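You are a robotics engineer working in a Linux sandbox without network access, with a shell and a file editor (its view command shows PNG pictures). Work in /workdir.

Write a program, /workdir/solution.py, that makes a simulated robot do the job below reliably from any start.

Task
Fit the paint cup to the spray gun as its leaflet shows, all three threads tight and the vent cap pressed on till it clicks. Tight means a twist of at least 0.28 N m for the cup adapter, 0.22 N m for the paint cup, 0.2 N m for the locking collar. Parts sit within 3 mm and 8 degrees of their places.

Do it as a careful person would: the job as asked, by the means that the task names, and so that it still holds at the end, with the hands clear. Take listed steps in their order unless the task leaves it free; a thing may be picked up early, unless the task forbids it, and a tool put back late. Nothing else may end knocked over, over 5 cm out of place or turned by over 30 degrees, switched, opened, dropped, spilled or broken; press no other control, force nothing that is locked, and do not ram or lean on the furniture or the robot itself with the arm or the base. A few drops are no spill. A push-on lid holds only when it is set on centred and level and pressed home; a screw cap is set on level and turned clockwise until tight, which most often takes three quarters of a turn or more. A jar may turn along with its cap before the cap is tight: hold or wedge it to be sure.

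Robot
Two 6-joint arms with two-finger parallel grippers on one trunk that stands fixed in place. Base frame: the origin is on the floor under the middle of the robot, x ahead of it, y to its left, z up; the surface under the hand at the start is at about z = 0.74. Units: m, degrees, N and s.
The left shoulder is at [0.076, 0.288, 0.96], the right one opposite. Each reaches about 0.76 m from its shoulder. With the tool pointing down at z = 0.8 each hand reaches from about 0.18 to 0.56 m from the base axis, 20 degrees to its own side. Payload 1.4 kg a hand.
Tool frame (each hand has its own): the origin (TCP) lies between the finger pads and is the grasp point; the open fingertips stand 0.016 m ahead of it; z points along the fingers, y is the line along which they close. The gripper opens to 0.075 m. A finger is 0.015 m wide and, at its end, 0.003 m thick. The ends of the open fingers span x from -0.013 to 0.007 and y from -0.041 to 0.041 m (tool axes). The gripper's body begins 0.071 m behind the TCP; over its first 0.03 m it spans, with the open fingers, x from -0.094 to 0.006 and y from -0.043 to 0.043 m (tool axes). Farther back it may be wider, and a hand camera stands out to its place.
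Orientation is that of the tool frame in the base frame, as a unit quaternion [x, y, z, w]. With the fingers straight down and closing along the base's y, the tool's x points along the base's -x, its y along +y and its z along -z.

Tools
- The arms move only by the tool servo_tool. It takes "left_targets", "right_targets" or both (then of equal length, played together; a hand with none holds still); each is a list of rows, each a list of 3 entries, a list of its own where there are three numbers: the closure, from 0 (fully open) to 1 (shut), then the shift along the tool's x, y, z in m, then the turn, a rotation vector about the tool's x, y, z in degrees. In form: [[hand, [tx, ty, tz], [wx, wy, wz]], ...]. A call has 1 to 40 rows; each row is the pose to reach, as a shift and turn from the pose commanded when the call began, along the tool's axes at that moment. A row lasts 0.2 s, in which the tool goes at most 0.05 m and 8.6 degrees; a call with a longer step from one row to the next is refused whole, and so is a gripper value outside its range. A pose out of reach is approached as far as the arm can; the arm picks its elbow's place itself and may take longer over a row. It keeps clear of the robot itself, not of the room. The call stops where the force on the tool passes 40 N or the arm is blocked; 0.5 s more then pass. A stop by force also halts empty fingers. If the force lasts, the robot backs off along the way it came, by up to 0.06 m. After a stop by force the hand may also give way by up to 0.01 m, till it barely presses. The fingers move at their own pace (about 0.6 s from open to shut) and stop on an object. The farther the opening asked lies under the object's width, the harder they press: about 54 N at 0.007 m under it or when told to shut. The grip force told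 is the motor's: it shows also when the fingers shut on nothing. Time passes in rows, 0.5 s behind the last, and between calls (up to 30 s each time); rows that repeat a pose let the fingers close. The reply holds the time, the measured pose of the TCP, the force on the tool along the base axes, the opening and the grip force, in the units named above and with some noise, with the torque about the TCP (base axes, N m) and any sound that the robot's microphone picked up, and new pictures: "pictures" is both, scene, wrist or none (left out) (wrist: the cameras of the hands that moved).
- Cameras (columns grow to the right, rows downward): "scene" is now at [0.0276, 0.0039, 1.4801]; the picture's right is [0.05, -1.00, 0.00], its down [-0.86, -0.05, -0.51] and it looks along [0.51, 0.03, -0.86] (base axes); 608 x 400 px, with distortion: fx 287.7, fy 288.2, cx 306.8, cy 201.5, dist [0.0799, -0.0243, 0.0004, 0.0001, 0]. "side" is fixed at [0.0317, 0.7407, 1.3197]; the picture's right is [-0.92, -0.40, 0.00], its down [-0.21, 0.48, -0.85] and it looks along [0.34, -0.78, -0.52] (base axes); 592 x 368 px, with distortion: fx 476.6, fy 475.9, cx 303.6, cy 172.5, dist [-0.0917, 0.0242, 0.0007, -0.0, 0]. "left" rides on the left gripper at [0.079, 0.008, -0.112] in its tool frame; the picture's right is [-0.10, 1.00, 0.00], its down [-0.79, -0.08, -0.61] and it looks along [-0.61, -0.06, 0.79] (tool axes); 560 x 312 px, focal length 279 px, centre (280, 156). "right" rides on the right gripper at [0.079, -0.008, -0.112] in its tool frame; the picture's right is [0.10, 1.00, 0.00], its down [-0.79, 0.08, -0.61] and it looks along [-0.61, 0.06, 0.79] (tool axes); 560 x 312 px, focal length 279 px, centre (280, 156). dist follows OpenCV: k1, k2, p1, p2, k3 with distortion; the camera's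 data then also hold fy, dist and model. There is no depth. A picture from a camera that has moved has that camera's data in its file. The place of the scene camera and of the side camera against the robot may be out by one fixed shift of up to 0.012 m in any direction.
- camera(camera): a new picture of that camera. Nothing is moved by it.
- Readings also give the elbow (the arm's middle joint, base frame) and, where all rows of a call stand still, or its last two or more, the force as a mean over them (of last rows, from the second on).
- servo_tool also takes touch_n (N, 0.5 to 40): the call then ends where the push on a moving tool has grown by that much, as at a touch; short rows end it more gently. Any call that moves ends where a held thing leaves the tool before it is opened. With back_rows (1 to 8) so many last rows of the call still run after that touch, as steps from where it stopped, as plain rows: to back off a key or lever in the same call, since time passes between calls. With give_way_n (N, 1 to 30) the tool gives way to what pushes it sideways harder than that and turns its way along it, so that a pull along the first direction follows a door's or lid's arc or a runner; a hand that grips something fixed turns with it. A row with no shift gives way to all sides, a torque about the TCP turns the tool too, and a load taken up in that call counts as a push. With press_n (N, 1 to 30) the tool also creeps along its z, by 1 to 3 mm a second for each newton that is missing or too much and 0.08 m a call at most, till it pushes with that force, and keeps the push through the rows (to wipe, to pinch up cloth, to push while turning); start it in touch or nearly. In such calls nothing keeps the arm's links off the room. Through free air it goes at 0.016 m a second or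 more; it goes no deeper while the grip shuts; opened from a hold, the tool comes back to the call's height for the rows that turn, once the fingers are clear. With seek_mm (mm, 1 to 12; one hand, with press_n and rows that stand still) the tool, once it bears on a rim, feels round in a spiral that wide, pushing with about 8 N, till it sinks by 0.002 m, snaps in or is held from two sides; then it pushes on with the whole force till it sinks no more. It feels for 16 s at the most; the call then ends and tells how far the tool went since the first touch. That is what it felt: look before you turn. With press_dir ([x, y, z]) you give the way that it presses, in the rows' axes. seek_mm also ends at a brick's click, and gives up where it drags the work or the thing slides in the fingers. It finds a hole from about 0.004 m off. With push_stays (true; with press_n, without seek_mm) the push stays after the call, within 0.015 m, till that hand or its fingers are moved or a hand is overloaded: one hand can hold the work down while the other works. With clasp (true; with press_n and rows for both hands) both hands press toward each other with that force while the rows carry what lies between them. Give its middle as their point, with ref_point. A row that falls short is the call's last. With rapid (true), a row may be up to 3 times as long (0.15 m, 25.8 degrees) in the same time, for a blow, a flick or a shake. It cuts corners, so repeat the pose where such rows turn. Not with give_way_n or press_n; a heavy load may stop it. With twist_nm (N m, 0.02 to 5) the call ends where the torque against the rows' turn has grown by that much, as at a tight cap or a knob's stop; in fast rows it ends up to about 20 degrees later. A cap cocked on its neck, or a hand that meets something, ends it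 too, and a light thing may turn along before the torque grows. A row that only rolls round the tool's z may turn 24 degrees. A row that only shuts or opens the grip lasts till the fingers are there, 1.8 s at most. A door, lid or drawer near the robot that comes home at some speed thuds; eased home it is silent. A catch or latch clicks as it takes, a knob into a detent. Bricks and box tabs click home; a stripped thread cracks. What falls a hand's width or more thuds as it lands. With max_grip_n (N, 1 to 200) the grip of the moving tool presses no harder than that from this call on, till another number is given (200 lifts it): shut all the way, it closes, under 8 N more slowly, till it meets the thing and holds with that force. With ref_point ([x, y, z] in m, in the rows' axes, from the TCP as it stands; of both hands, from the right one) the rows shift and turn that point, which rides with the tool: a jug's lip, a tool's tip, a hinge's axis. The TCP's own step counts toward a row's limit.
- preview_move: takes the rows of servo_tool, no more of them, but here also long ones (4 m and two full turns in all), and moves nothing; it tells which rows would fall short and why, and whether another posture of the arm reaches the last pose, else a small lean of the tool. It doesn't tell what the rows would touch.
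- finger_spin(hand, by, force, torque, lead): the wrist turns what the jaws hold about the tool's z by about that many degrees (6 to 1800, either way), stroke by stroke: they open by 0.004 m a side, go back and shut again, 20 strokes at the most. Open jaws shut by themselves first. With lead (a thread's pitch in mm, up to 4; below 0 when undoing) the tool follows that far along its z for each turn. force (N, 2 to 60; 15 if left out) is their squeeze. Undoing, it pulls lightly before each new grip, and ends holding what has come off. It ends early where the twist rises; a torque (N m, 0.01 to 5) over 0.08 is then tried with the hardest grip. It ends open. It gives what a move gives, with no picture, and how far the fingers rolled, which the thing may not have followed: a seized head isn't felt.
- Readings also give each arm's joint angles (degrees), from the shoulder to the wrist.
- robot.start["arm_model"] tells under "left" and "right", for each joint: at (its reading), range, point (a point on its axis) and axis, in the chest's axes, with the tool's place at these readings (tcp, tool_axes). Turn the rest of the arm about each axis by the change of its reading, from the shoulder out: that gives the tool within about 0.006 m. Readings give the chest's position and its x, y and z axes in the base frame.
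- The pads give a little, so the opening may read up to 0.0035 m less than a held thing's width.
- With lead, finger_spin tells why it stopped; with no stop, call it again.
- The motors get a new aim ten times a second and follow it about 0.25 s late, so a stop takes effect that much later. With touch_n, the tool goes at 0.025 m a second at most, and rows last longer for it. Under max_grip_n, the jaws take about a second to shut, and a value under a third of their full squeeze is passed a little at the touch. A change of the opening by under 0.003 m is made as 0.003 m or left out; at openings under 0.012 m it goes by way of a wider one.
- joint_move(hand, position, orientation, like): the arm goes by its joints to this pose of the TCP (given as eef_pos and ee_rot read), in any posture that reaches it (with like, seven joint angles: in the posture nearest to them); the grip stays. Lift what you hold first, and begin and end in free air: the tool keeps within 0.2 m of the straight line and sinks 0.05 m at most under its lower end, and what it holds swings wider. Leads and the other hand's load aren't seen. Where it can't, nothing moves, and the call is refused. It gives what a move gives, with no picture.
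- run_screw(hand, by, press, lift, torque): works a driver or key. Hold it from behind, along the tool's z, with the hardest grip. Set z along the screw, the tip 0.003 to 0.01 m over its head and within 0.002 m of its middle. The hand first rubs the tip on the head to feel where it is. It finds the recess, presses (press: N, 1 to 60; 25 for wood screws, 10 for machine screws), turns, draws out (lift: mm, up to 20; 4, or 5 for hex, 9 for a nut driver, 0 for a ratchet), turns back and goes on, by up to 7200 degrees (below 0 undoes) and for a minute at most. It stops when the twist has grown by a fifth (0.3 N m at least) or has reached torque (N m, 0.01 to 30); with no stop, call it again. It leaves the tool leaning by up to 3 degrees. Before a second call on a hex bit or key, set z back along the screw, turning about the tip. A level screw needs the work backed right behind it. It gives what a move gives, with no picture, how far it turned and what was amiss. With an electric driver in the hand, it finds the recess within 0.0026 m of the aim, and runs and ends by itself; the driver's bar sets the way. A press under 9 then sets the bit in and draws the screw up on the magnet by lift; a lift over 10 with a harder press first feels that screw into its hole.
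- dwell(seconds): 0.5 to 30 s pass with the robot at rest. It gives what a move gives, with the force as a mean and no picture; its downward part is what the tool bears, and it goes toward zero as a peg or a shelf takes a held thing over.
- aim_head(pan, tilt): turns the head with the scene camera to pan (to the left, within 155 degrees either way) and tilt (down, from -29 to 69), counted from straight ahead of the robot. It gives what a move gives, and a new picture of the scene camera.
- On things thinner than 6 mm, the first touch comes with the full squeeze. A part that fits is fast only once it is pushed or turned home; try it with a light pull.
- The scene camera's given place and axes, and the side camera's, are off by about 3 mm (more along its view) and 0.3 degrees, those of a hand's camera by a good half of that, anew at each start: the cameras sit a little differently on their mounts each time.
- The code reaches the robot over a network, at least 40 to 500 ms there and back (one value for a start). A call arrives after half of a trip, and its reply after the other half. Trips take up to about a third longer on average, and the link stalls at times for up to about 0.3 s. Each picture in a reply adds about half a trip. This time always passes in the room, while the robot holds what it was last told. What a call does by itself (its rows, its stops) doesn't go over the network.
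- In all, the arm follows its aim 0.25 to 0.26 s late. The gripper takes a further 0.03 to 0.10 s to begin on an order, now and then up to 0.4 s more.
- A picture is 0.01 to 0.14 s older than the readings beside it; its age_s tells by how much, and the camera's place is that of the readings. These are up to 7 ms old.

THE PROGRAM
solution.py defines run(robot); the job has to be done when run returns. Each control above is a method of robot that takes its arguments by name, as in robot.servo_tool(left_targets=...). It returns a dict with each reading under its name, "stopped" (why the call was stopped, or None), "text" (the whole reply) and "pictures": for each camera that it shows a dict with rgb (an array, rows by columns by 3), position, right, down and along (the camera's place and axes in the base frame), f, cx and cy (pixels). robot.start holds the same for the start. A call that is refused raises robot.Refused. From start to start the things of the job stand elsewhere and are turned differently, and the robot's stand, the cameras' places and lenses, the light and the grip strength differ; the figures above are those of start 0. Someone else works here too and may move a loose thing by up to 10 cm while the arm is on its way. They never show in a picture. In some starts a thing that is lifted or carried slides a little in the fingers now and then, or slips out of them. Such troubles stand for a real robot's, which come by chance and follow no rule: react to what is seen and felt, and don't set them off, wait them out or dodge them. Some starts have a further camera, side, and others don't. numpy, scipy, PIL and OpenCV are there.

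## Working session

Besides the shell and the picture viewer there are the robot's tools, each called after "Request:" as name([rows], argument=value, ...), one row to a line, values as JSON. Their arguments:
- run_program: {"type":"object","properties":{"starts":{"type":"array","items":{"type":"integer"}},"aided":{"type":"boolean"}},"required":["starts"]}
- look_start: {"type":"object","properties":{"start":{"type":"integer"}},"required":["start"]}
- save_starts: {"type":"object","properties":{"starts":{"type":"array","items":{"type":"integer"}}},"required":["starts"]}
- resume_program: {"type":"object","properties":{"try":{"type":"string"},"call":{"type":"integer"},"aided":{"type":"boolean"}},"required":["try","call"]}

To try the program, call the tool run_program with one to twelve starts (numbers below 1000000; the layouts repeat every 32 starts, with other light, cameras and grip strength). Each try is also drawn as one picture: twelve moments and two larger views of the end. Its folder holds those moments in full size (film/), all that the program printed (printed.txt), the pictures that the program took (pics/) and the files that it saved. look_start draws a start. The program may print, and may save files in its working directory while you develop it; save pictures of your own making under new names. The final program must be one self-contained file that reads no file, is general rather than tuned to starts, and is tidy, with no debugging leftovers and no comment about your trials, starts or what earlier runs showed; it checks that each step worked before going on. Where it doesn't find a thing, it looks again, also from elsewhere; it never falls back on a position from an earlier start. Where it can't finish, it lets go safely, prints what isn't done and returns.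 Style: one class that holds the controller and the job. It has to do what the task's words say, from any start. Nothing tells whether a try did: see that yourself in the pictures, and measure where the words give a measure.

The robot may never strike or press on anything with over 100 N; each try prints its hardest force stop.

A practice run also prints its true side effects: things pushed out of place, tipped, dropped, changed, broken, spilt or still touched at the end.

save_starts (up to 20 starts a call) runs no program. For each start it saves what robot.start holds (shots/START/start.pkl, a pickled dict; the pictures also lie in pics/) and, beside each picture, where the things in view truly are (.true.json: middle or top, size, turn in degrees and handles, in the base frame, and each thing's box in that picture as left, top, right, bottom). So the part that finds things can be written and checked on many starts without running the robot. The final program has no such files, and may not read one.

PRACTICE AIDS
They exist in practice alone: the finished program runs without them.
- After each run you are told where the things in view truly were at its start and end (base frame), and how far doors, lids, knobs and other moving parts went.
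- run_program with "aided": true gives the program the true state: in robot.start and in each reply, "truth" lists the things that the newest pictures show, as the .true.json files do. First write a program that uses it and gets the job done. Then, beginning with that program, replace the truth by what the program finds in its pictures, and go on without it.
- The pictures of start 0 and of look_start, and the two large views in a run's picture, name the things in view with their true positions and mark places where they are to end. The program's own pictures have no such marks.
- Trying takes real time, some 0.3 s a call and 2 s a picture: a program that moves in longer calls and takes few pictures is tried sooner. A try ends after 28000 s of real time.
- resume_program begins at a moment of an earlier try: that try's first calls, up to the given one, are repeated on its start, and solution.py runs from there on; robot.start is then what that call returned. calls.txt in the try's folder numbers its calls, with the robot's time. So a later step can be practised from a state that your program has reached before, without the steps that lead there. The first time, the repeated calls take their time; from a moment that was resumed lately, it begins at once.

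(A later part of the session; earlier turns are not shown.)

```bash
cd /workdir && cat vis.py
```

```text
from geo import *

# ---------------------------------------------------------------- turned parts and their outlines
CELL = 0.00025


def solid(profile, colour):
    """A solid of revolution from its (radius, height) corners in mm, listed anticlockwise."""
    corners = np.array(profile, float) / 1000
    low, high, radius = corners[:, 1].min(), corners[:, 1].max(), corners[:, 0].max()
    steps = np.roll(corners, -1, axis=0) - corners
    r, z = np.meshgrid(np.arange(0, radius + 0.02, CELL), np.arange(low - 0.02, high + 0.02, CELL), indexing="ij")
    field, inside = np.full(r.shape, 1.0), np.zeros(r.shape, bool)
    for (r0, z0), (dr, dz) in zip(corners, steps):
        if r0 == 0 and dr == 0:
            continue
        t = np.clip(((r - r0) * dr + (z - z0) * dz) / (dr * dr + dz * dz), 0, 1)
        field = np.minimum(field, np.hypot(r - r0 - t * dr, z - z0 - t * dz))
        if dz:
            inside ^= ((z0 > z) != (z0 + dz > z)) & (r < r0 + (z - z0) * dr / dz)
    return Record(corners=corners, steps=steps, normals=unit(steps[:, ::-1] * [1, -1]), low=low, high=high,
                  radius=radius, middle=(low + high) / 2, reach=np.hypot(radius, (high - low) / 2),
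                  field=np.where(inside, -field, field).astype(np.float32), samples={}, colour=colour)


def body(shape, origin, axis=UP):
    return Record(shape=shape, origin=np.array(origin, float), axis=np.array(axis, float))


def middle(thing):
    return thing.origin + thing.shape.middle * thing.axis


def distance(thing, points):
    """Signed distance of points from a body's surface."""
    shape, offset = thing.shape, points - thing.origin
    z = offset @ thing.axis
    i = np.sqrt(np.maximum(np.einsum("...i,...i", offset, offset) - z * z, 0)) / CELL
    j = (z - shape.low + 0.02) / CELL
    ic, jc = np.minimum(i, shape.field.shape[0] - 1), np.clip(j, 0, shape.field.shape[1] - 1)
    return shape.field[(ic + 0.5).astype(int), (jc + 0.5).astype(int)] + np.hypot(i - ic, j - jc) * CELL


def hidden(points, rays, thing, count=40):
    """Which rays, leaving the points, pass through the body."""
    offset = middle(thing) - points
    along = np.einsum("ni,ni->n", offset, rays)
    half = np.sqrt(np.maximum(thing.shape.reach ** 2 - np.einsum("ni,ni->n", offset, offset) + along ** 2, 0))
    near = np.flatnonzero((half > 0) & (along + half > 0))
    result = np.zeros(len(points), bool)
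    if len(near):
        t = np.linspace(np.maximum(along - half, 0.0005)[near], (along + half)[near], count, axis=1)
        result[near] = distance(thing, points[near, None] + t[..., None] * rays[near, None]).min(1) < -0.00022
    return result


def outline_samples(shape, spacing):
    """Rows of (corner, share of the next side, angle or nan for a side's own limb)."""
    if spacing not in shape.samples:
        rows = []
        for i, ((r, _), step) in enumerate(zip(shape.corners, shape.steps)):
            if r > 0:
                n = max(10, int(2 * np.pi * r / spacing))
                rows += [(i, 0, (k + 0.5) * 2 * np.pi / n, 0) for k in range(n)]
            if shape.normals[i, 0] > 0.1:
                n = int(np.linalg.norm(step) / spacing + 0.3)
                rows += [(i, (k + 0.5) / n, 0, side) for k in range(n) for side in (-1, 1)]
        shape.samples[spacing] = np.array(rows).T
    return shape.samples[spacing]


def outline(thing, eye, spacing):
    """The edges of a body that an eye sees, in the body's own axes (u, v, axis)."""
    shape, frame = thing.shape, np.array([*across(thing.axis), thing.axis])
    eye = frame @ (eye - thing.origin)
    out, bearing = np.hypot(*eye[:2]) + 1e-9, np.arctan2(eye[1], eye[0])
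    index, share, angle, side = outline_samples(shape, spacing)
    index = index.astype(int)
    r, z = (shape.corners[index] + share[:, None] * shape.steps[index]).T
    after, before = shape.normals[index], shape.normals[index - 1]
    limb = side != 0
    cos = (after[:, 0] * r - after[:, 1] * (eye[2] - z)) / (np.maximum(after[:, 0], 0.01) * out)
    angle = np.where(limb, side * np.arccos(np.clip(cos, -1, 1)), angle)
    facing = [n[:, 0] * (out * np.cos(angle) - r) + n[:, 1] * (eye[2] - z) > 0 for n in (before, after)]
    convex = before[:, 0] * after[:, 1] - before[:, 1] * after[:, 0] > 0
    crease = facing[0] & facing[1] & ~limb
    keep = np.where(limb, np.abs(cos) < 1, crease | (convex & (facing[0] | facing[1])))
    radial = np.c_[np.cos(angle + bearing), np.sin(angle + bearing), np.zeros(len(r))]
    points = radial * r[:, None] + z[:, None] * UP
    keep[keep] = ~hidden(points[keep], unit(eye - points[keep]), body(shape, np.zeros(3)))
    tangent = np.where(limb[:, None], radial * -after[:, 1:] + after[:, :1] * UP, np.cross(UP, radial))
    mean = np.where(limb[:, None], after, after + before)
    normal = radial * mean[:, :1] + mean[:, 1:] * UP
    points, tangent, normal = points[keep], tangent[keep], unit(normal[keep])
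    beside = points + 0.001 * normal
    rim = ~crease[keep] & ~hidden(beside, unit(beside - eye), body(shape, np.zeros(3)), 24)
    return Record(points=points @ frame, tangent=tangent @ frame, normal=normal @ frame, rim=rim,
                  crease=crease[keep], index=index[keep], share=share[keep], radial=radial[keep] @ frame)


def hand_distance(points, width):
    """Rough signed distance of points, in tool axes, from the two fingers and their rail."""
    x, y, z = points[..., 0], np.abs(points[..., 1]) - width / 2, points[..., 2]
    finger = np.maximum.reduce([-y, y - finger_thickness(z), z - 0.016, x - 0.007, 0.7 * (finger_back(z) - x),
                                -0.085 - z])
    rail = np.maximum.reduce([z + 0.06, -0.09 - z, x - 0.008, -0.1 - x, y + width / 2 - 0.062])
    return np.minimum(finger, rail)


def behind_hand(points, eye, hand):
    """Which points a hand (place, axes, opening) hides from the eye."""
    place, axes, width = hand
    points, eye = (points - place) @ axes, (eye - place) @ axes
    result = np.zeros(len(points), bool)
    for level in (width / 2, width / 2 + 0.003, width / 2 + 0.008, width / 2 + 0.016):
        for side in (-1, 1):
            t = (side * (level + 1e-5) - points[:, 1]) / (eye[1] - points[:, 1] + 1e-9)
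            crossing = points + t[:, None] * (eye - points)
            crossing[:, 1] = side * (level + 0.0015)
            result |= (t > 0) & (t < 1) & (hand_distance(crossing, width) < 0.0012)
    for level in (-0.06, -0.085):
        t = (level - points[:, 2]) / (eye[2] - points[:, 2] + 1e-9)
        result |= (t > 0) & (t < 1) & (hand_distance(points + t[:, None] * (eye - points), width) < 0.002)
    return result


def project(view, points):
    local = (points - view.eye) @ view.axes
    flat = local[..., :2] / np.maximum(local[..., 2:], 0.01)
    if view.dist is not None:
        r2 = np.minimum((flat ** 2).sum(-1, keepdims=True), 2.0)
        flat = flat * (1 + view.dist[0] * r2 + view.dist[1] * r2 * r2)
    return flat * view.focal + view.centre


def in_picture(view, pixels, margin=3):
    height, width = view.rgb.shape[:2]
    return ((pixels > margin) & (pixels < [width - 1 - margin, height - 1 - margin])).all(-1)


def sample(image, pixels):
    """The image's values at an array of pixel places, rows by columns by 2."""
    return cv2.remap(image, pixels.astype(np.float32), None, cv2.INTER_LINEAR, borderMode=cv2.BORDER_REPLICATE)


def seen_outline(thing, view, others=(), pixels=3.0):
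    """The part of a body's outline that shows in a view, past the hands and other bodies."""
    metres = pixels * np.linalg.norm(middle(thing) - view.eye) / view.focal[0]
    edge = outline(thing, view.eye, 0.001 * 1.5 ** round(np.log(metres / 0.001) / np.log(1.5)))
    points = thing.origin + edge.points
    keep = in_picture(view, project(view, points)) & ((points - view.eye) @ view.axes[:, 2] > 0.03)
    edge.whole = len(points)
    for hand in view.hands:
        keep[keep] = ~behind_hand(points[keep], view.eye, hand)
    for other in others:
        keep[keep] = ~hidden(points[keep], unit(view.eye - points[keep]), other, 24)
    for name, value in vars(edge).items():
        if name != "whole":
            setattr(edge, name, value[keep])
    return edge


def edge_map(view):
    """Per pixel, how clear an edge it is, as a vector at twice the edge normal's angle."""
    if "edges" not in view.maps:
        mixed = view.image @ np.float32([[1 / 3, 0.87, -0.5], [1 / 3, -0.87, -0.5], [1 / 3, 0, 1]])
        dx, dy = (cv2.Sobel(mixed, -1, *order, scale=1 / 8) for order in ((1, 0), (0, 1)))
        xx, yy, xy = (dx * dx).sum(2), (dy * dy).sum(2), (dx * dy).sum(2)
        strength = np.sqrt(xx + yy) + 1e-6
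        crest = (strength / cv2.dilate(strength, np.ones((3, 3)))) ** 2
        clear = crest * strength / (strength + 0.03 * cv2.blur(mixed[..., 0], (5, 5)) + 1.5)
        view.maps["edges"] = np.dstack([xx - yy, 2 * xy]) * (clear / strength ** 2)[..., None]
    return view.maps["edges"]


def colour_map(view, colour):
    """Per pixel, from 0 to 1, how well it suits a colour: ranges of hue, saturation and brightness."""
    if colour not in view.maps:
        hue, saturation, value = cv2.split(cv2.cvtColor(view.image / np.float32(255), cv2.COLOR_RGB2HSV))
        saturation = saturation * value / (value + 0.03)
        suits = np.ones_like(hue)
        for level, (low, high), soft in zip(((hue + 60) % 360 - 60, saturation, value), colour, (6, 0.12, 0.1)):
            suits *= np.clip(0.5 + np.minimum(level - low, high - level) / soft, 0, 1)
        view.maps[colour] = suits
    return view.maps[colour]


def response(thing, view, others, radius):
    """How well a body's outline and colour suit the picture, for each shift of up to so many pixels."""
    edge = seen_outline(thing, view, others)
    if len(edge.points) < 4:
        return np.zeros((2 * radius + 1,) * 2, np.float32), 0, edge.whole
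    pixels, normals, _ = outline_pixels(view, thing.origin + edge.points, edge)
    low = np.floor(pixels.min(0)).astype(int) - 3
    size = np.ceil(pixels.max(0)).astype(int) + 4 - low
    stencil = np.zeros((size[1], size[0], 3), np.float32)
    marks = [(pixels, 0, normals[:, 0] ** 2 - normals[:, 1] ** 2), (pixels, 1, 2 * normals.prod(1)),
             (pixels - 1.5 * normals, 2, 0.2 + 0.2 * edge.rim), (pixels + 2 * normals, 2, -0.3 * edge.rim)]
    for places, channel, weights in marks:
        column, row = np.round(places - low).astype(int).T
        np.add.at(stencil, (row, column, channel), weights)
    cut = np.float32([[1, 0, radius - low[0]], [0, 1, radius - low[1]]])
    patch = np.dstack([cv2.warpAffine(layer, cut, tuple(size + 2 * radius), flags=cv2.INTER_NEAREST)
                       for layer in (edge_map(view), colour_map(view, thing.shape.colour))])
    return cv2.matchTemplate(patch, stencil, cv2.TM_CCORR), len(pixels), edge.whole


def best_shift(terms, span, everything):
    """The shift, up to a span, that suits the pictures best; a term is bodies, a view and the shift's sign."""
    steps = np.linspace(-span, span, 21)
    shifts = np.column_stack(combinations(steps, steps, steps))
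    shifts = shifts[np.linalg.norm(shifts, axis=1) < 1.05 * span]
    total, count = np.zeros(len(shifts)), 10
    for things, view, sign in terms:
        pivot = middle(things[-1])
        moves = project(view, pivot + sign * shifts) - project(view, pivot)
        radius = int(min(np.abs(moves).max(), 90)) + 2
        found = [response(thing, view, [t for t in everything if t is not thing], radius) for thing in things]
        blur = 0.6 + (0.5 * view.slack + 0.03 * span) * view.focal[0] / np.linalg.norm(pivot - view.eye)
        scores = cv2.GaussianBlur(sum(one[0] for one in found), (0, 0), 0.7)
        scores = cv2.GaussianBlur(cv2.dilate(scores, np.ones((2 * int(blur / 1.5) + 1,) * 2)), (0, 0), blur / 2)
        total += sample(scores, moves[None] + radius)[0]
        count += sum(one[1] for one in found)
    total = total / count - 0.03 * (shifts ** 2).sum(1) / span ** 2
    return shifts[total.argmax()], total.max()


def search(things, views, span, others=()):
    """Shift bodies together, by up to a span, to where they suit all the views best."""
    shift, score = best_shift([(things, view, 1) for view in views], span, [*things, *others])
    for thing in things:
        thing.origin = thing.origin + shift
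    return score


def outline_pixels(view, points, edge):
    """An outline in a picture: its pixels, outward normals, and how far a shift of a point moves it along them."""
    pixels = project(view, points)
    normals = unit((project(view, points + 0.0005 * edge.tangent) - pixels)[:, ::-1] * [1, -1])
    local = (points - view.eye) @ view.axes
    pull = np.c_[normals, -(normals * local[:, :2]).sum(1) / local[:, 2]] @ view.axes.T * (view.focal[0] / local[:, 2:])
    sign = np.where((pull * edge.normal).sum(1) < 0, -1.0, 1.0)[:, None]
    return pixels, normals * sign, pull * sign


def edge_offsets(view, pixels, normals, reach):
    """Look along each normal for a step in the picture: its offset in pixels and how clear it is."""
    pitch = 0.5 if reach <= 4 else 1.0
    offsets = np.arange(-reach - 2 * pitch, reach + 2.1 * pitch, pitch)
    line = pixels[:, None] + offsets[:, None] * normals[:, None]
    sideways = (normals[:, ::-1] * [1, -1])[:, None]
    values = sum(sample(view.image, line + k * sideways) for k in (-1.0, 0.0, 1.0)) / 3
    slope = (values[:, 2:] - values[:, :-2]) / (2 * pitch)
    grey = slope.mean(2)
    strength = np.sqrt(grey ** 2 + 1.5 * ((slope - grey[..., None]) ** 2).sum(2))
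    left, mid, right = strength[:, :-2], strength[:, 1:-1], strength[:, 2:]
    clear = mid / (mid + 0.03 * values[:, 2:-2].mean((1, 2))[:, None] + 1.5)
    merit = clear * ((mid >= left) & (mid > right)) * np.exp(-0.5 * (offsets[2:-2] / (0.6 * reach)) ** 2)
    rows, best = np.arange(len(pixels)), merit.argmax(1)
    left, mid, right = left[rows, best], mid[rows, best], right[rows, best]
    fine = np.clip(0.5 * (right - left) / np.maximum(2 * mid - left - right, 1e-6), -0.5, 0.5)
    return offsets[best + 2] + fine * pitch, clear[rows, best] * (merit[rows, best] > 0)


def group(things, spread=0.01, lean=20.0):
    """Bodies that move as one, with how far (m, degrees) they may be from where they are now."""
    pivot = middle(things[-1])
    return Record(things=things, pivot=pivot, first_pivot=pivot, first_axis=things[0].axis,
                  spread=spread, lean=np.radians(lean), support=0.0, seen=0.0, shares=[])


def displace(things, shift, turn, pivot):
    for thing in things:
        thing.origin, thing.axis = pivot + shift + turn @ (thing.origin - pivot), turn @ thing.axis


def fit(groups, views, reaches=(4, 3, 2, 2), others=()):
    """Move the groups until their outlines lie on the pictures' edges; each camera may give a little."""
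    first = 5 * len(groups)
    nudges, edges = np.zeros((len(views), 3)), {}
    everything = [thing for one in groups for thing in one.things] + list(others)
    for step, reach in enumerate(reaches):
        normal, pulls = np.zeros((first + nudges.size,) * 2), np.zeros(first + nudges.size)
        for g, one in enumerate(groups):
            u, v = across(one.things[0].axis)
            tally = np.zeros((len(views), 3))
            for k, view in enumerate(views):
                columns = np.r_[5 * g:5 * g + 5, first + 3 * k:first + 3 * k + 3]
                for thing in one.things:
                    key = id(thing), k
                    if step % 2 == 0:
                        rest = [other for other in everything if other is not thing]
                        edges[key] = seen_outline(thing, view, rest, 4.0 if reach > 4 else 2.5), thing.axis
                    edge, axis = edges[key]
                    tally[k, 2] += edge.whole
                    if len(edge.points) < 4:
                        continue
                    points = thing.origin + edge.points @ rot(swing(axis, thing.axis)).T
                    pixels, normals, pull = outline_pixels(view, points + nudges[k], edge)
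                    offset, clear = edge_offsets(view, pixels, normals, reach)
                    weight = 4 * (clear / reach) ** 2 / (1 + (offset / (0.3 * reach)) ** 2) ** 2
                    lever = np.cross(points - one.pivot, pull)
                    slope = np.c_[pull, lever @ u, lever @ v, pull]
                    normal[np.ix_(columns, columns)] += (slope.T * weight) @ slope
                    pulls[columns] += slope.T @ (weight * offset)
                    tally[k, :2] += clear @ np.exp(-offset ** 2), len(offset)
            one.support, one.seen = tally[:, 0].sum() / (tally[:, 1].sum() + 5), tally[:, 1].sum()
            one.shares = tally
            back, own = swing(one.things[0].axis, one.first_axis), np.arange(5 * g, 5 * g + 5)
            prior = np.r_[np.ones(3) * one.spread, one.lean, one.lean] ** -2.0
            normal[own, own] += prior
            pulls[own] += prior * np.r_[one.first_pivot - one.pivot, back @ u, back @ v]
        prior, own = np.repeat([view.slack for view in views], 3) ** -2.0, np.arange(first, len(pulls))
        normal[own, own] += prior
        pulls[own] -= prior * nudges.ravel()
        change = np.linalg.solve(normal, pulls)
        nudges += change[first:].reshape(-1, 3)
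        for one, step_of in zip(groups, change[:first].reshape(-1, 5)):
            displace(one.things, step_of[:3], rot(step_of[3:] @ np.array(across(one.things[0].axis))), one.pivot)
            one.pivot = one.pivot + step_of[:3]
    return nudges


def line_up(held, stack, own, watching, span):
    """Measure a held body against a stack, in its own hand's view and in views from the other hand."""
    everything = [held, *stack]
    search([held], [own], span, stack)
    for view in watching:
        view.eye = view.eye - best_shift([(stack, view, 1)], 0.008, everything)[0]
    shift = best_shift([(stack, own, -1)] + [([held], view, 1) for view in watching], span + 0.002, everything)[0]
    for thing in stack:
        thing.origin = thing.origin - shift
    for view in watching:
        view.eye, view.slack = view.eye - shift, 0.003
    groups, own.slack = [group(stack, 0.002, 0.7), group([held], 0.002, 6)], 0.0002
    groups[0].first_axis = UP
    for view, nudge in zip([own, *watching], fit(groups, [own, *watching], (3, 2, 2, 1.5, 1.5))):
        view.eye = view.eye - nudge
    return groups
```

```bash
cd /workdir && sed -n 1,340p job.py
```

```text
from parts import *
from slf import *

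# ---------------------------------------------------------------- the room
CAMERA_PLACE = np.array([0.079, 0.0, -0.112])
PINCH = np.array([-0.001, 0.0, 0.010])
INLET_OVER_BOARD, BOARD_THICKNESS = 0.114, 0.009
GRIP_FORCE = 25
STIFFNESS = np.array([80.0, 80, 80, 10, 10, 10])
SURVEY = [(0.30, 0.38, 0.90, -10, 0, 0), (0.40, 0.33, 0.92, -60, 15, 15), (0.40, 0.22, 0.96, 5, 25, -15),
          (0.40, 0.10, 0.97, -45, 25, -10), (0.33, 0.0, 0.97, 20, 20, 0), (0.24, 0.08, 0.95, -10, 0, 20),
          (0.24, 0.2, 0.89, -50, 5, -15), (0.29, 0.25, 0.87, 15, -5, 10)]


def box(low, high, origin=np.zeros(3), axes=np.eye(3)):
    low, high = np.array(low), np.array(high)
    return Record(centre=origin + axes @ (low + high) / 2, half=(high - low) / 2, axes=axes)


def box_distance(block, points):
    beyond = np.abs((points - block.centre) @ block.axes) - block.half
    return np.linalg.norm(np.maximum(beyond, 0), axis=-1) + np.minimum(beyond.max(-1), 0)


def segment_distance(a, b, points):
    share = np.clip(((points - a) * (b - a)).sum(-1) / ((b - a) ** 2).sum(-1), 0, 1)
    return np.linalg.norm(points - a - share[..., None] * (b - a), axis=-1)


def surface_points(shape):
    """Points round a part's outer corners, in its own axes."""
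    angles = np.linspace(0, 2 * np.pi, 10, endpoint=False)
    return np.array([(r * np.cos(a), r * np.sin(a), z) for r, z in shape.corners[shape.normals[:, 0] > -0.5]
                     if r > 0 for a in angles])


def carried(thing, place, axes):
    """A body given in tool axes, in the base frame."""
    return body(thing.shape, place + axes @ thing.origin, axes @ thing.axis)


def in_tool(thing, place, axes):
    return body(thing.shape, (thing.origin - place) @ axes, thing.axis @ axes)


def grips(kit, pitch):
    """Ways to pinch a part with the fingers at this angle to its axis: level, length of contact, lowest level."""
    up = pointing(0, pitch)[2]
    dip = max((PINCH - corner) @ up for corner in ([0.006, 0, 0.016], [-0.007, 0, 0.016], [0.007, 0, 0]))
    band, found = np.arange(kit.band[1], kit.band[2] + 1e-6, 0.0005), []
    for level in np.arange(kit.lowest + dip - 0.036, kit.band[2] + 0.008, 0.0015):
        x, _, z = (PINCH + (band - level)[:, None] * up).T
        contact = 0.0005 * ((x > -0.008) & (x < 0.006) & (z > -0.012) & (z < 0.0155)).sum()
        if contact >= 0.004:
            found.append((level, contact, level - dip))
    return found


def poses_round(thing, turns, pitch, level):
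    """Tool poses that pinch a body at a level, from these bearings round its axis."""
    axes = np.column_stack([*across(thing.axis), thing.axis]) @ pointing(turns, pitch)
    return thing.origin + np.multiply.outer(level, thing.axis) - axes @ PINCH, axes


class Setback(Exception):
    """A step went wrong and has to be taken up again."""


class NoWay(Setback):
    """A move could not be planned; nothing has moved."""


class SprayGunJob:
    """Drives both arms through the leaflet's steps, checking each one in the hand cameras."""

    def __init__(self, robot):
        self.robot, self.reply = robot, robot.start
        self.errors = {hand: np.zeros(len(ERROR_SPREAD)) for hand in SIDE}
        self.aim = {hand: self.read_pose(hand) for hand in SIDE}
        self.closure = dict.fromkeys(SIDE, 0.0)
        self.held = dict.fromkeys(SIDE)
        self.loose, self.stack, self.blocks = {}, [], []
        self.table = 0.74
        self.random = np.random.default_rng(0)

    # ------------------------------------------------------------ readings and pictures

    def call(self, control, **arguments):
        self.reply = getattr(self.robot, control)(**arguments)
        return self.reply

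    def read_pose(self, hand):
        return np.array(self.reply[hand + "_eef_pos"]), Rotation.from_quat(self.reply[hand + "_ee_rot"]).as_matrix()

    def read_joints(self, hand):
        return np.radians(self.reply[hand + "_joint angles"])[JOINTS]

    def width(self, hand):
        return self.reply[hand + "_grip_width"]

    def pose(self, hand):
        return corrected(SIDE[hand], self.read_joints(hand), self.errors[hand], *self.read_pose(hand))

    def joints(self, hand):
        return self.solve(hand, *self.pose(hand))

    def in_hand(self, hand):
        return carried(self.held[hand], *self.pose(hand))

    def look(self, *hands, rest=1):
        """Pictures from these hands' cameras, taken together with the arms at rest."""
        rows = {hand + "_targets": [[self.closure[hand], [0, 0, 0], [0, 0, 0]]] * rest for hand in hands}
        pictures = self.call("servo_tool", pictures="wrist", **rows)["pictures"]
        return [self.view(hand, pictures[hand]) for hand in hands]

    def view(self, camera, picture):
        axes = Rotation.from_matrix(np.c_[picture["right"], picture["down"], picture["along"]]).as_matrix()
        view = Record(camera=camera, rgb=picture["rgb"], eye=np.array(picture["position"]), axes=axes,
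                      image=cv2.GaussianBlur(picture["rgb"].astype(np.float32), (0, 0), 0.6),
                      focal=np.array([picture["f"], picture.get("fy", picture["f"])]), dist=picture.get("dist"),
                      centre=np.array([picture["cx"], picture["cy"]]) - 0.5, slack=0.004, maps={},
                      hands=[(*self.pose(hand), self.width(hand)) for hand in SIDE])
        if camera in SIDE:
            view.read_eye, view.read_axes, view.q, view.slack = view.eye, axes, self.read_joints(camera), 0.0007
            place_camera(view, self.errors[camera])
        return view

    # ------------------------------------------------------------ where the arms can be

    def solve(self, hand, place, axes):
        return inverse(SIDE[hand], place - arm_shift(SIDE[hand], self.errors[hand]), axes)

    def slack(self, hand, q):
        """How far (degrees) the joints are from their ends, from a stretched elbow and from a wrist's flip."""
        read = q - self.errors[hand][:6]
        ends = np.degrees(np.minimum(read - JOINT_LOW, JOINT_HIGH - read)) - [0, 0, 0, 1.5, 20, 0]
        return np.minimum(ends.min(-1), np.degrees(q[..., 2]) - 24)

    def obstacles(self, skip=()):
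        return [thing for thing in [*self.loose.values(), *self.stack] if all(thing is not one for one in skip)]

    def room_distance(self, points, skip=()):
        """Distance of points from the table and everything on it."""
        shape, points = points.shape[:-1], points.reshape(-1, 3)
        nearest = points[:, 2] - self.table
        for block in self.blocks:
            nearest = np.minimum(nearest, box_distance(block, points))
        for thing in self.obstacles(skip):
            offset = points - middle(thing)
            near = np.einsum("ni,ni->n", offset, offset) < (thing.shape.reach + 0.08) ** 2
            nearest[near] = np.minimum(nearest[near], distance(thing, points[near]))
        return nearest.reshape(shape)

    def balls(self, hand, q, width):
        return arm_balls(SIDE[hand], q, width) + arm_shift(SIDE[hand], self.errors[hand])

    def body_clearance(self, hand, q, width, other=True):
        """Room left between an arm and the robot's trunk, its own upper arm and the other arm."""
        balls, joints = arm_balls(SIDE[hand], q - self.errors[hand][:6], width), forward(SIDE[hand], q)[2]
        trunk = np.linalg.norm(np.maximum(balls[..., ::2] - [0.16, 0.89], 0), axis=-1)
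        shoulder, elbow = joints[..., None, 1, :], joints[..., None, 2, :]
        own = np.minimum(segment_distance(arm_base(SIDE[hand]) - 0.1 * UP, arm_base(SIDE[hand]), balls) - 0.065,
                         segment_distance(shoulder, elbow, balls) - 0.05)
        own[..., len(HAND_BALLS):] = 1
        nearest = (np.minimum(trunk, own) - BALL_RADII).min(-1)
        if other:
            far = arm_balls(SIDE[OTHER[hand]], self.read_joints(OTHER[hand]), self.width(OTHER[hand]))
            some = np.r_[0:len(HAND_BALLS) - 8:4, len(HAND_BALLS) - 8:len(BALL_RADII)]
            gaps = np.linalg.norm(balls[..., some, None, :] - far[some], axis=-1) - BALL_RADII[some]
            nearest = np.minimum(nearest, (gaps.min(-1) - BALL_RADII[some]).min(-1) - 0.05)
        return nearest

    def clearance(self, hand, q, width, skip=(), load=None, other=True):
        """Room left round an arm, and round what it carries, at these joint angles (any batch)."""
        nearest = (self.room_distance(self.balls(hand, q, width), skip) - BALL_RADII).min(-1)
        if load is not None:
            place, axes = forward(SIDE[hand], q)[:2]
            local = load.origin + surface_points(load.shape) @ np.array([*across(load.axis), load.axis])
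            points = (place + arm_shift(SIDE[hand], self.errors[hand]))[..., None, :] + local @ np.swapaxes(axes, -1, -2)
            nearest = np.minimum(nearest, self.room_distance(points, skip).min(-1))
        return np.minimum(nearest, self.body_clearance(hand, q, width, other) + 0.01)

    # ------------------------------------------------------------ moving

    def to_read(self, hand, q):
        """The pose that the readings show when the joints truly stand at q."""
        read = q - joint_errors(SIDE[hand], q, self.errors[hand])
        return forward(SIDE[hand], q - joint_errors(SIDE[hand], read, self.errors[hand]))[:2]

    def rows(self, hand, poses):
        place, axes = self.aim[hand]
        return {hand + "_targets": [[self.closure[hand], ((p - place) @ axes).tolist(),
                                     np.degrees(log(axes.T @ a)).tolist()] for p, a in poses]}

    def play(self, hand, poses, **options):
        """Send poses, as the readings tell them, as rows; returns why the call stopped, or None."""
        for start in range(0, len(poses), 40):
            batch = poses[start:start + 40]
            reply = self.call("servo_tool", **self.rows(hand, batch), **options)
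            stopped = reply["stopped"] or ("out of reach" if "short by" in reply["text"] else None)
            self.aim[hand] = self.read_pose(hand) if stopped or "press_n" in options else batch[-1]
            if stopped:
                return stopped
        return None

    def slide(self, hand, shift, turn=np.zeros(3), pivot=None, step=0.02, rest=0, **options):
        """Move the tool from its present aim by a shift and a turn about a pivot, in the true base frame."""
        place, axes = self.pose(hand)
        pivot = place if pivot is None else pivot
        sweep = np.linalg.norm(shift) + np.linalg.norm(np.cross(turn, place - pivot))
        count = int(max(1, np.ceil(sweep / step), np.ceil(np.degrees(np.linalg.norm(turn)) / 8)))
        turns = rot(np.outer(np.arange(count + 1) / count, turn))
        places = pivot + np.outer(np.arange(count + 1) / count, shift) + turns @ (place - pivot)
        (p0, a0), *reads = [self.to_read(hand, q) for q in self.solve(hand, places, turns @ axes)]
        aim_place, aim_axes = self.aim[hand]
        poses = [(aim_place + p - p0, a @ a0.T @ aim_axes) for p, a in reads]
        return self.play(hand, poses + poses[-1:] * rest, **options)

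    def slide_to(self, hand, place, axes, **options):
        here, now = self.pose(hand)
        return self.slide(hand, place - here, log(axes @ now.T), **options)

    def settle(self, hand, place, axes, within=0.001):
        for _ in range(3):
            here, now = self.pose(hand)
            if np.linalg.norm(place - here) < within and np.linalg.norm(log(axes @ now.T)) < 0.02:
                return
            self.slide_to(hand, place, axes, rest=1)

    def route(self, hand, goal, width):
        """The shortest smooth joint path found that keeps clear of everything, or None."""
        start, t = self.joints(hand), np.linspace(0, 1, 21)[:, None]
        ends = self.clearance(hand, np.array([start, goal]), width, load=self.held[hand])
        line, lift = start + t * (goal - start), np.radians([0, -25, 0, 0, 0, 0])
        for spread in (0, 0.3, 0.6, 1.0, 1.0, 1.5, 1.5, 2.0, 2.0):
            bends = spread * (lift * self.random.random((40 if spread else 1, 2, 1, 1)) + self.random.normal(
                0, np.radians([20, 15, 25, 20, 12, 12]), (40 if spread else 1, 2, 1, 6)))
            paths = line + 3 * t * (1 - t) * ((1 - t) * bends[:, 0] + t * bends[:, 1])
            paths = paths[self.slack(hand, paths).min(1) > min(2, self.slack(hand, start) - 0.1)]
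            lengths = np.linalg.norm(np.diff(paths, axis=1) * [3, 3, 2, 1, 1, 0.7], axis=2).sum(1)
            for path in paths[np.argsort(lengths)]:
                gone = np.r_[0, np.linalg.norm(np.diff(forward(SIDE[hand], path)[0], axis=0), axis=1).cumsum()]
                needed = np.minimum(0.02, np.minimum(ends[0] + 0.15 * gone, ends[1] + 0.15 * (gone[-1] - gone)) - 0.002)
                if (self.clearance(hand, path, width, load=self.held[hand]) > needed).all():
                    return path
        return None

    def travel(self, hand, place, axes):
        """Go to a pose through free air."""
        width = OPEN * (1 - self.closure[hand]) if self.held[hand] is None else self.width(hand)
        for _ in range(3):
            path = self.route(hand, self.solve(hand, place, axes), width)
            if path is None:
                break
            poses = self.paced(hand, path)
            preview = self.rows(hand, poses[::-1][::len(poses) // 40 + 1][::-1])
            if "short by" not in self.robot.preview_move(**preview)["text"]:
                stopped = self.play(hand, poses)
                if stopped:
                    raise Setback(f"the {hand} arm was stopped on its way: {stopped}")
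                return
        raise NoWay(f"the {hand} arm found no clear way")

    def paced(self, hand, path):
        """A joint path as poses a row apart, with a soft start and end."""
        places, frames = forward(SIDE[hand], path)[:2]
        rows = np.maximum(np.linalg.norm(np.diff(places, axis=0), axis=1) / 0.04,
                          np.linalg.norm(log(frames[1:] @ np.swapaxes(frames[:-1], 1, 2)), axis=1) / 0.125)
        done = np.r_[0, rows.cumsum()]
        marks = np.r_[np.linspace(0, max(done[-1] - 0.5, 0), int(done[-1]) + 2)[:-1] + min(0.3, done[-1]),
                      max(done[-1] - 0.3, 0), done[-1]]
        poses = [self.to_read(hand, np.array([np.interp(mark, done, joint) for joint in path.T]))
                 for mark in np.sort(marks)]
        return self.lead_in(hand, poses[0]) + poses

    def lead_in(self, hand, pose):
        """Rows from the present aim toward a pose, where that is more than one row away."""
        place, axes = self.aim[hand]
        shift, turn = pose[0] - place, log(pose[1] @ axes.T)
        count = int(max(np.linalg.norm(shift) / 0.04, np.linalg.norm(turn) / 0.125)) + 1
        return [(place + shift * i / count, rot(turn * i / count) @ axes) for i in range(1, count)]

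    def set_opening(self, hand, width, force=None):
        self.closure[hand] = float(np.clip(1 - width / OPEN, 0, 1))
        self.play(hand, [self.aim[hand]], **({"max_grip_n": force} if force else {}))

    def park(self, hand):
        if self.held[hand] is None:
            self.closure[hand] = 0.0
        self.travel(hand, np.array([0.29, 0.33 * SIDE[hand], 0.98]), pointing(0, 10))

    def calibrate(self):
        """Look at the table from all round with each hand and work out what the readings are out by."""
        views = []
        for hand in SIDE:
            self.park(hand)
        for hand, side in SIDE.items():
            for x, y, z, yaw, tilt, roll in SURVEY:
                self.travel(hand, np.array([x, y * side, z]), pointing(yaw * side, tilt, roll * side))
                views += self.look(hand)
            self.park(hand)
        self.errors, agreeing = calibrate(views)
        if agreeing < 300:
            raise RuntimeError("the hand cameras could not be calibrated")
        return views

    def set_gun(self, inlet, heading):
        """Put the gun, its stand and the board into the room, from the inlet's place."""
        axes, foot = about(2, heading), inlet.origin - INLET_OVER_BOARD * UP
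        self.stack, self.table = [inlet, body(SPIGOT, inlet.origin, inlet.axis)], foot[2] - BOARD_THICKNESS
        self.board = box((-0.15, -0.349, -0.05), (0.11, 0.351, 0), foot, axes)
        self.blocks = [self.board, box((-0.019, -0.083, 0), (0.019, 0.051, 0.106), foot, axes),
                       box((-0.042, -0.095, 0), (0.042, 0.06, 0.008), foot, axes)]

    # ------------------------------------------------------------ planning views and grips

    def face(self, hand, target, span, elevation, avoid=(), skip=()):
        """Turn a camera on a point from about this far and this high (degrees), across other bearings."""
        yaw, tilt, away, sideways, ahead = combinations(np.arange(-120, 121, 12), np.arange(0, 81, 10),
                                                        span * np.array([1, 1.25, 1.6]), [-0.4, 0, 0.4], [0.35, 0.5])
        axes = pointing(yaw, tilt)
        rays = np.einsum("nij,nj->ni", axes, unit(np.c_[-ahead, sideways, np.ones(len(yaw))]))
        eyes = target - away[:, None] * rays
        places = eyes - axes @ CAMERA_PLACE
        q = self.solve(hand, places, axes)
        cost = (np.abs(np.degrees(np.arcsin(-rays[:, 2])) - elevation) / 20 + 2 * away / span + np.abs(sideways)
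                + 0.25 * np.linalg.norm(q - self.joints(hand), axis=1) - ahead)
        for bearing in avoid:
            cost += 3 * np.abs(rays @ bearing) ** 2
        order = [i for i in np.argsort(cost) if self.slack(hand, q[i]) > 4]
        self.closure[hand] = 0.0
        for start in range(0, len(order), 40):
            batch = np.array(order[start:start + 40])
            sight = target - np.linspace(0.04, away[batch], 16, axis=1)[..., None] * rays[batch, None]
            far = self.balls(OTHER[hand], self.joints(OTHER[hand]), self.width(OTHER[hand]))
            behind = np.linalg.norm(sight[:, 1:, None] - far, axis=-1) - BALL_RADII
            good = ((self.clearance(hand, q[batch], OPEN) > 0.02) & (behind.min((1, 2)) > 0.012)
                    & (self.room_distance(sight, skip).min(1) > 0.008))
            for i in batch[good][:3]:
                with suppress(NoWay):
```

```bash
cd /workdir && sed -n 340,660p job.py
```

```text
                with suppress(NoWay):
                    return self.travel(hand, places[i], axes[i])
        raise NoWay(f"the {hand} hand found nowhere to look from")

    def seat(self, name, rise=0.0):
        """Where a part belongs on the gun, or so far over that."""
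        inlet = self.stack[0]
        return body(PARTS[name].shape, inlet.origin + (PARTS[name].seat + rise) * inlet.axis, inlet.axis)

    def free_turns(self, hand, goals, pitch, level, width, skip=()):
        """Bearings from which a grip can hold a part at all of these places, with the joints' slack there."""
        turns = np.arange(0, 360, 5.0)
        q = np.array([self.solve(hand, *poses_round(goal, turns, pitch, level)) for goal in goals])
        slack = self.slack(hand, q).min(0)
        good = slack > 3
        if good.any():
            good[good] = self.clearance(hand, q[:, good], width, skip, other=False).min(0) > 0.0005
        return turns[good], slack[good]

    def pick_options(self, name, pitches):
        """Every clear way to grip a loose part where it lies."""
        thing, kit, options = self.loose[name], PARTS[name], []
        ways = [(pitch, *way) for pitch in pitches for way in grips(kit, pitch)]
        turn, way = combinations(np.arange(0, 360, 10.0), np.arange(len(ways)))
        pitch, level, contact, lowest = np.array(ways)[way].T
        places, axes = poses_round(thing, turn, pitch, level)
        opening = min(OPEN, 2 * kit.band[0] + 0.02)
        lean = np.degrees(np.arcsin(np.abs(axes[:, 2, 1])))
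        for hand in SIDE:
            q = self.solve(hand, places, axes)
            slack = np.minimum(self.slack(hand, q), self.slack(hand, self.solve(hand, places + 0.03 * UP, axes)))
            index = np.flatnonzero((slack > 3) & (axes[:, 2, 2] < -0.3) & (lean < 45))
            if not len(index):
                continue
            balls = self.balls(hand, q[index], opening)
            gaps = self.room_distance(balls, [thing]) - BALL_RADII
            tips = np.r_[HAND_BALLS[:, 2] > 0, np.zeros(len(LINK_SHARES), bool)]
            tip_gap, hand_gap = gaps[:, tips].min(1), gaps[:, ~tips].min(1)
            clear = (tip_gap > 0.0005) & (hand_gap > 0.004) & ((distance(thing, balls) - BALL_RADII).min(1) > 0.003)
            clear[clear] = self.body_clearance(hand, q[index[clear]], opening, other=False) > 0.003
            merit = (np.minimum(contact[index], 0.014) / 0.005 + np.minimum(hand_gap, 0.015) / 0.008
                     + np.minimum(tip_gap, 0.002) / 0.003 + np.minimum(slack[index], 15) / 15 - lean[index] / 30)
            options += [Record(hand=hand, place=places[i], axes=axes[i], pitch=pitch[i], level=level[i],
                               lowest=lowest[i], opening=opening, merit=score)
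                        for i, score in zip(index[clear], merit[clear])]
        return sorted(options, key=lambda option: -option.merit)

    def plan_fitting(self, name):
        """The best grip with which a part can be both picked up and set on the gun, or None."""
        kit, known, best = PARTS[name], {}, None
        goals = [self.seat(name), self.seat(name, kit.entry - kit.seat + 0.025)]
        for option in self.pick_options(name, [*range(0, 61, 5), 70, 80, 90]):
            if option.lowest < kit.lowest - 1e-6 or (best and option.merit + 2 < best.total):
                continue
            key = option.hand, option.pitch, option.level
            if key not in known:
                known[key] = self.free_turns(option.hand, goals, option.pitch, option.level,
                                             2 * kit.band[0] + 0.008, [self.loose[name]])
            option.turns, option.slacks = known[key]
            if len(option.turns):
                option.total = (option.merit + min(option.slacks.max(), 15) / 15 - option.pitch / 60
                                + min(len(option.turns), 20) / 20)
                best = option if best is None or option.total > best.total else best
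        return best

    # ------------------------------------------------------------ picking up

    def back_off(self, hand, place, axes, width, gap=0.035, skip=()):
        """The shift, up or back along the fingers, that takes a hand most clearly away from a pose."""
        shifts = gap * unit(np.array([UP, UP - axes[:, 2], -axes[:, 2]]))
        q = self.solve(hand, place + np.linspace(0.2, 1, 5)[:, None, None] * shifts, np.broadcast_to(axes, (5, 3, 3, 3)))
        room = self.clearance(hand, q, width, skip)
        merit = np.minimum(room.min(0), 0.004) + 0.1 * np.minimum(room[-1], 0.02) - (self.slack(hand, q).min(0) < 1)
        return shifts[np.argmax(merit - [0, 1e-5, 2e-5])]

    def pick(self, name, grip):
        """Pinch a loose part and lift it; False if it is no longer where it was, or was missed."""
        hand, thing, kit = grip.hand, self.loose[name], PARTS[name]
        shift = self.back_off(hand, grip.place, grip.axes, grip.opening, 0.03)
        self.closure[hand] = 1 - grip.opening / OPEN
        self.travel(hand, grip.place + shift, grip.axes)
        planned = middle(thing)
        views = self.look(hand)
        search([thing], views, 0.005, self.obstacles([thing]))
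        seen = group([thing], 0.002, 3)
        fit([seen], views, others=self.obstacles([thing]))
        self.note("before", name, seen)
        place = grip.place + middle(thing) - planned
        self.slide_to(hand, place + 0.15 * shift, grip.axes, step=0.012, rest=1)
        self.slide_to(hand, place, grip.axes, rest=1)
        self.settle(hand, place, grip.axes)
        self.set_opening(hand, 0, force=GRIP_FORCE)
        self.show(hand, "shut")
        held = in_tool(self.loose.pop(name), *self.pose(hand))
        held.origin[1], held.axis = 0, unit(held.axis * [1, 0, 1])
        self.held[hand] = held
        return not self.slide(hand, 0.03 * UP, step=0.012) and abs(self.width(hand) - 2 * kit.band[0] + 0.001) < 0.004

    # ------------------------------------------------------------ fitting

    def holding_pose(self, hand, goal, bearing):
        """The tool pose that brings the held part to a goal, with the hand on the side that these tool axes have."""
        held = self.held[hand]
        axes = rot(swing(bearing @ held.axis, goal.axis)) @ bearing
        return goal.origin - axes @ held.origin, axes

    def watch(self, name, hand, span=0.005):
        """Measure the held part against the gun: in its own hand's camera, and from two sides in the other's."""
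        other, watching, bearings = OTHER[hand], [], []
        target = self.in_hand(hand).origin
        for _ in range(2):
            self.face(other, target, 0.19, 12, bearings, self.stack)
            watching += self.look(other)
            bearings.append(unit((target - watching[-1].eye) * [1, 1, 0]))
        own, thing = self.look(hand)[0], self.in_hand(hand)
        groups = line_up(thing, self.stack, own, watching, span)
        self.held[hand] = in_tool(thing, *self.pose(hand))
        self.note("line", name, groups, [own, *watching], hand)
        return groups

    def lean_on(self, hand, places, axes, forces, point, **options):
        """Go through true tool poses while pushing with these forces at a point given in tool axes."""
        poses = []
        for place, frame, force in zip(places, axes, np.broadcast_to(forces, np.shape(places))):
            q = self.solve(hand, place, frame)
            tcp, _, joints, hinges = forward(SIDE[hand], q)
            poses.append(self.to_read(hand, q + np.cross(hinges, tcp + frame @ point - joints) @ force / STIFFNESS))
        return self.play(hand, self.lead_in(hand, poses[0]) + poses, **options)

    def offset(self, name, hand):
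        """Where the held part's foot is from its seat: sideways, and how high."""
        seat = self.seat(name)
        off = self.in_hand(hand).origin - seat.origin
        return off - (off @ seat.axis) * seat.axis, off @ seat.axis

    def bring(self, name, grip):
        """Carry the held part to just over the gun, with the other hand watching."""
        hand, kit = grip.hand, PARTS[name]
        top = max(self.stack, key=lambda thing: thing.origin[2] + thing.shape.high)
        over = (top.origin - self.stack[0].origin) @ top.axis + top.shape.high - kit.seat
        good = grip.turns[grip.slacks >= min(grip.slacks.max() - 2, 15)]
        bearings = poses_round(self.seat(name), good, grip.pitch, grip.level)[1]
        bearing = bearings[np.argmax(bearings[:, :, 1] @ pointing(-45 * SIDE[hand], 0)[:, 1])]
        self.travel(hand, *self.holding_pose(hand, self.seat(name, over + 0.010), bearing))

    def steer(self, name, hand, rise, aside=0.0, step=0.001, **options):
        """Move the held part, upright, to a height over its seat."""
        thing, goal = self.in_hand(hand), self.seat(name, rise)
        turn = swing(thing.axis, goal.axis)
        shift = goal.origin + aside - thing.origin
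        self.slide(hand, shift, turn * (np.linalg.norm(turn) > 0.008), thing.origin,
                   max(step, np.linalg.norm(shift) / 6), **options)
        return self.offset(name, hand)

    def enter(self, name, hand):
        """Dab the held part on its mate, lifting and aiming anew each time, until it slips in."""
        kit, up = PARTS[name], self.stack[0].axis
        entry = kit.entry - kit.seat
        for attempt in range(30):
            if attempt % 10 == 0:
                self.steer(name, hand, entry + 0.005)
                self.watch(name, hand, 0.008)
                for rise in (0.004, 0.002, 0.002):
                    side, height = self.steer(name, hand, entry + rise)
                    self.show(hand, "  hover")
                    if np.linalg.norm(side) < 0.0006 and height < entry + 0.0035:
                        break
                self.slide(hand, -(height - entry + 0.005) * up - 0.5 * side, step=0.001)
            else:
                place, axes = self.aim[hand]
                self.play(hand, [(place - 0.5 * side + rise * up, axes)
                                 for rise in (0.005, 0.009, 0.009, 0.006, 0.004, 0.002, 0.001, 0.0)])
            side, height = self.offset(name, hand)
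            self.show(hand, f"dab {attempt}")
            if height > entry - 0.002 and self.lag(hand) @ up < 0.003:
                self.slide(hand, -0.003 * up, step=0.001)
                side, height = self.offset(name, hand)
                self.show(hand, "  more")
            if height < entry - 0.002:
                return True
            if attempt % 10 == 9:
                self.slide(hand, 0.009 * up, step=0.005)
        return False

    def lag(self, hand):
        return self.read_pose(hand)[0] - self.aim[hand][0]

    def sink(self, name, hand):
        """Lower the held part until it stops following; returns how far the aim has gone beyond that."""
        up, beyond = self.stack[0].axis, 0.0
        for _ in range(20):
            height = self.offset(name, hand)[1]
            drop = float(np.clip(height / 2, 0.003, 0.01))
            self.slide(hand, -drop * up, step=0.002)
            beyond = max(0.0, beyond + drop - (height - self.offset(name, hand)[1]))
            self.show(hand, f"sink {beyond * 1000:.1f}")
            if beyond > 0.005:
                break
        return beyond

    def let_go(self, hand, name):
        """Stop pushing, then open the fingers just clear of the part."""
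        self.play(hand, self.lead_in(hand, self.read_pose(hand)) + [self.read_pose(hand)])
        self.set_opening(hand, 2 * PARTS[name].band[0] + 0.012)
        self.held[hand] = None

    def withdraw(self, hand):
        self.slide(hand, self.back_off(hand, *self.pose(hand), self.width(hand), 0.04))

    # ------------------------------------------------------------ screwing and pressing

    def plan_turning(self, name):
        """The grip that turns a part on the gun best, with its first bearing and how far it can go clockwise."""
        kit, plans = PARTS[name], []
        for pitch in range(0, 71, 5):
            ways = [way for way in grips(kit, pitch) if way[2] >= kit.lowest - 1e-6]
            level, contact, _ = max(ways, key=lambda way: (round(min(way[1], 0.016), 4), way[0]), default=(0, 0, 0))
            for hand in SIDE if contact else ():
                free = set(self.free_turns(hand, [self.seat(name), self.seat(name, 0.025)], pitch, level,
                                           2 * kit.band[0] + 0.012)[0])
                for first in free:
                    arc = 5 * next(k for k in range(1, 42) if k > 40 or (first - 5 * k) % 360 not in free) - 5
                    plans.append(Record(hand=hand, pitch=pitch, level=level, first=first, arc=arc,
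                                        merit=2 * np.log(arc + 1) - pitch / 20 + min(contact, 0.016) / 0.008))
        best = max(plans, key=lambda plan: plan.merit, default=None)
        if best is None or best.arc < 25:
            raise RuntimeError(f"neither hand can turn the {name}")
        return best

    def twist(self, hand, readings=1):
        """The torque about the gun's axis with which the held part resists a clockwise turn."""
        inlet, torques = self.stack[0], []
        for count in range(readings):
            if count:
                self.call("dwell", seconds=0.5)
            lever = self.pose(hand)[0] - inlet.origin
            torques.append((self.reply[hand + "_torque"] + np.cross(lever, self.reply[hand + "_ft_force"])) @ inlet.axis)
        return np.mean(torques)

    def bearing_of(self, hand):
        u, v = across(self.stack[0].axis)
        y = self.pose(hand)[1][:, 1]
        return np.degrees(np.arctan2(-y @ u, y @ v))

    def swivel(self, hand, degrees, **options):
        """Turn a hand about the gun's axis, anticlockwise."""
        inlet = self.stack[0]
        return self.slide(hand, np.zeros(3), np.radians(degrees) * inlet.axis, inlet.origin, **options)

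    def room_to_turn(self, plan):
        return (self.bearing_of(plan.hand) - plan.first + plan.arc + 60) % 360 - 60

    def take_hold(self, name, plan, force, rise):
        """Turn the open hand back to its first bearing and grip the part there."""
        hand = plan.hand
        self.swivel(hand, plan.arc - self.room_to_turn(plan))
        self.settle(hand, *poses_round(self.seat(name, rise), plan.first, plan.pitch, plan.level), within=0.0015)
        self.set_opening(hand, 0, force)
        if abs(self.width(hand) - 2 * PARTS[name].band[0] + 0.001) > 0.004:
            raise Setback(f"the {name} is not where it should be on the gun")

    def screw(self, name, rise):
        """Run a part down its thread with a light grip, then tighten it in small steps with a firm one."""
        kit, plan = PARTS[name], self.plan_turning(name)
        hand, turned = plan.hand, 0.0
        self.note("turning", name, plan)
        self.park(OTHER[hand])
        place, axes = poses_round(self.seat(name, rise), plan.first, plan.pitch, plan.level)
        self.set_opening(hand, 2 * kit.band[0] + 0.012)
        shift = self.back_off(hand, place, axes, self.width(hand))
        self.travel(hand, place + shift, axes)
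        self.slide_to(hand, place + 0.3 * shift, axes)
        self.slide_to(hand, place, axes, step=0.006)
        while True:
            self.take_hold(name, plan, 14, rise * max(0.0, 1 - turned / (360 * kit.turns)))
            self.slide(hand, -0.003 * self.stack[0].axis)
            snug = False
            while not snug and (room := self.room_to_turn(plan)) > 10:
                stopped = self.swivel(hand, -room, twist_nm=0.1)
                turned += room - self.room_to_turn(plan)
                self.show(hand, f"turn {turned:.0f} tw {self.twist(hand):.2f}")
                if not stopped:
                    break
                self.swivel(hand, -4)
                snug = self.twist(hand, 2) > 0.12
                self.show(hand, f"  snug {snug} tw {self.twist(hand):.2f}")
            self.let_go(hand, name)
            if snug and self.tighten(name, plan):
                break
            if turned > 360 * (kit.turns + 1.5):
                raise Setback(f"the {name} turns without getting tight")
        self.withdraw(hand)

    def tighten(self, name, plan):
        hand, wanted = plan.hand, PARTS[name].twist + 0.13
        self.take_hold(name, plan, 200 if PARTS[name].band[0] < 0.02 else 35, 0.0)
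        twist = 0.0
        while twist < wanted and self.room_to_turn(plan) > max(3, plan.arc - 70):
            self.swivel(hand, -float(np.clip((wanted - twist) / 0.06, 1.5, 4)))
            twist = self.twist(hand)
            if twist > wanted - 0.05:
                twist = self.twist(hand, 4)
            self.show(hand, f"tight {plan.arc - self.room_to_turn(plan):.1f} tw {twist:.2f}")
        self.let_go(hand, name)
        return twist >= wanted

    def press_home(self, name, hand):
        """Push the held part down harder and harder until it clicks."""
        self.set_opening(hand, 0, 200)
        place, axes = self.holding_pose(hand, self.seat(name), self.pose(hand)[1])
        for force in range(3, 37, 3):
            forces = np.outer([force - 2, force - 1, force, force], -self.stack[0].axis)
            stopped = self.lean_on(hand, [place] * 4, [axes] * 4, forces, self.held[hand].origin)
            self.show(hand, f"press {force}")
            if "click" in self.reply["text"] or stopped:
                break
        return "click" in self.reply["text"]
```

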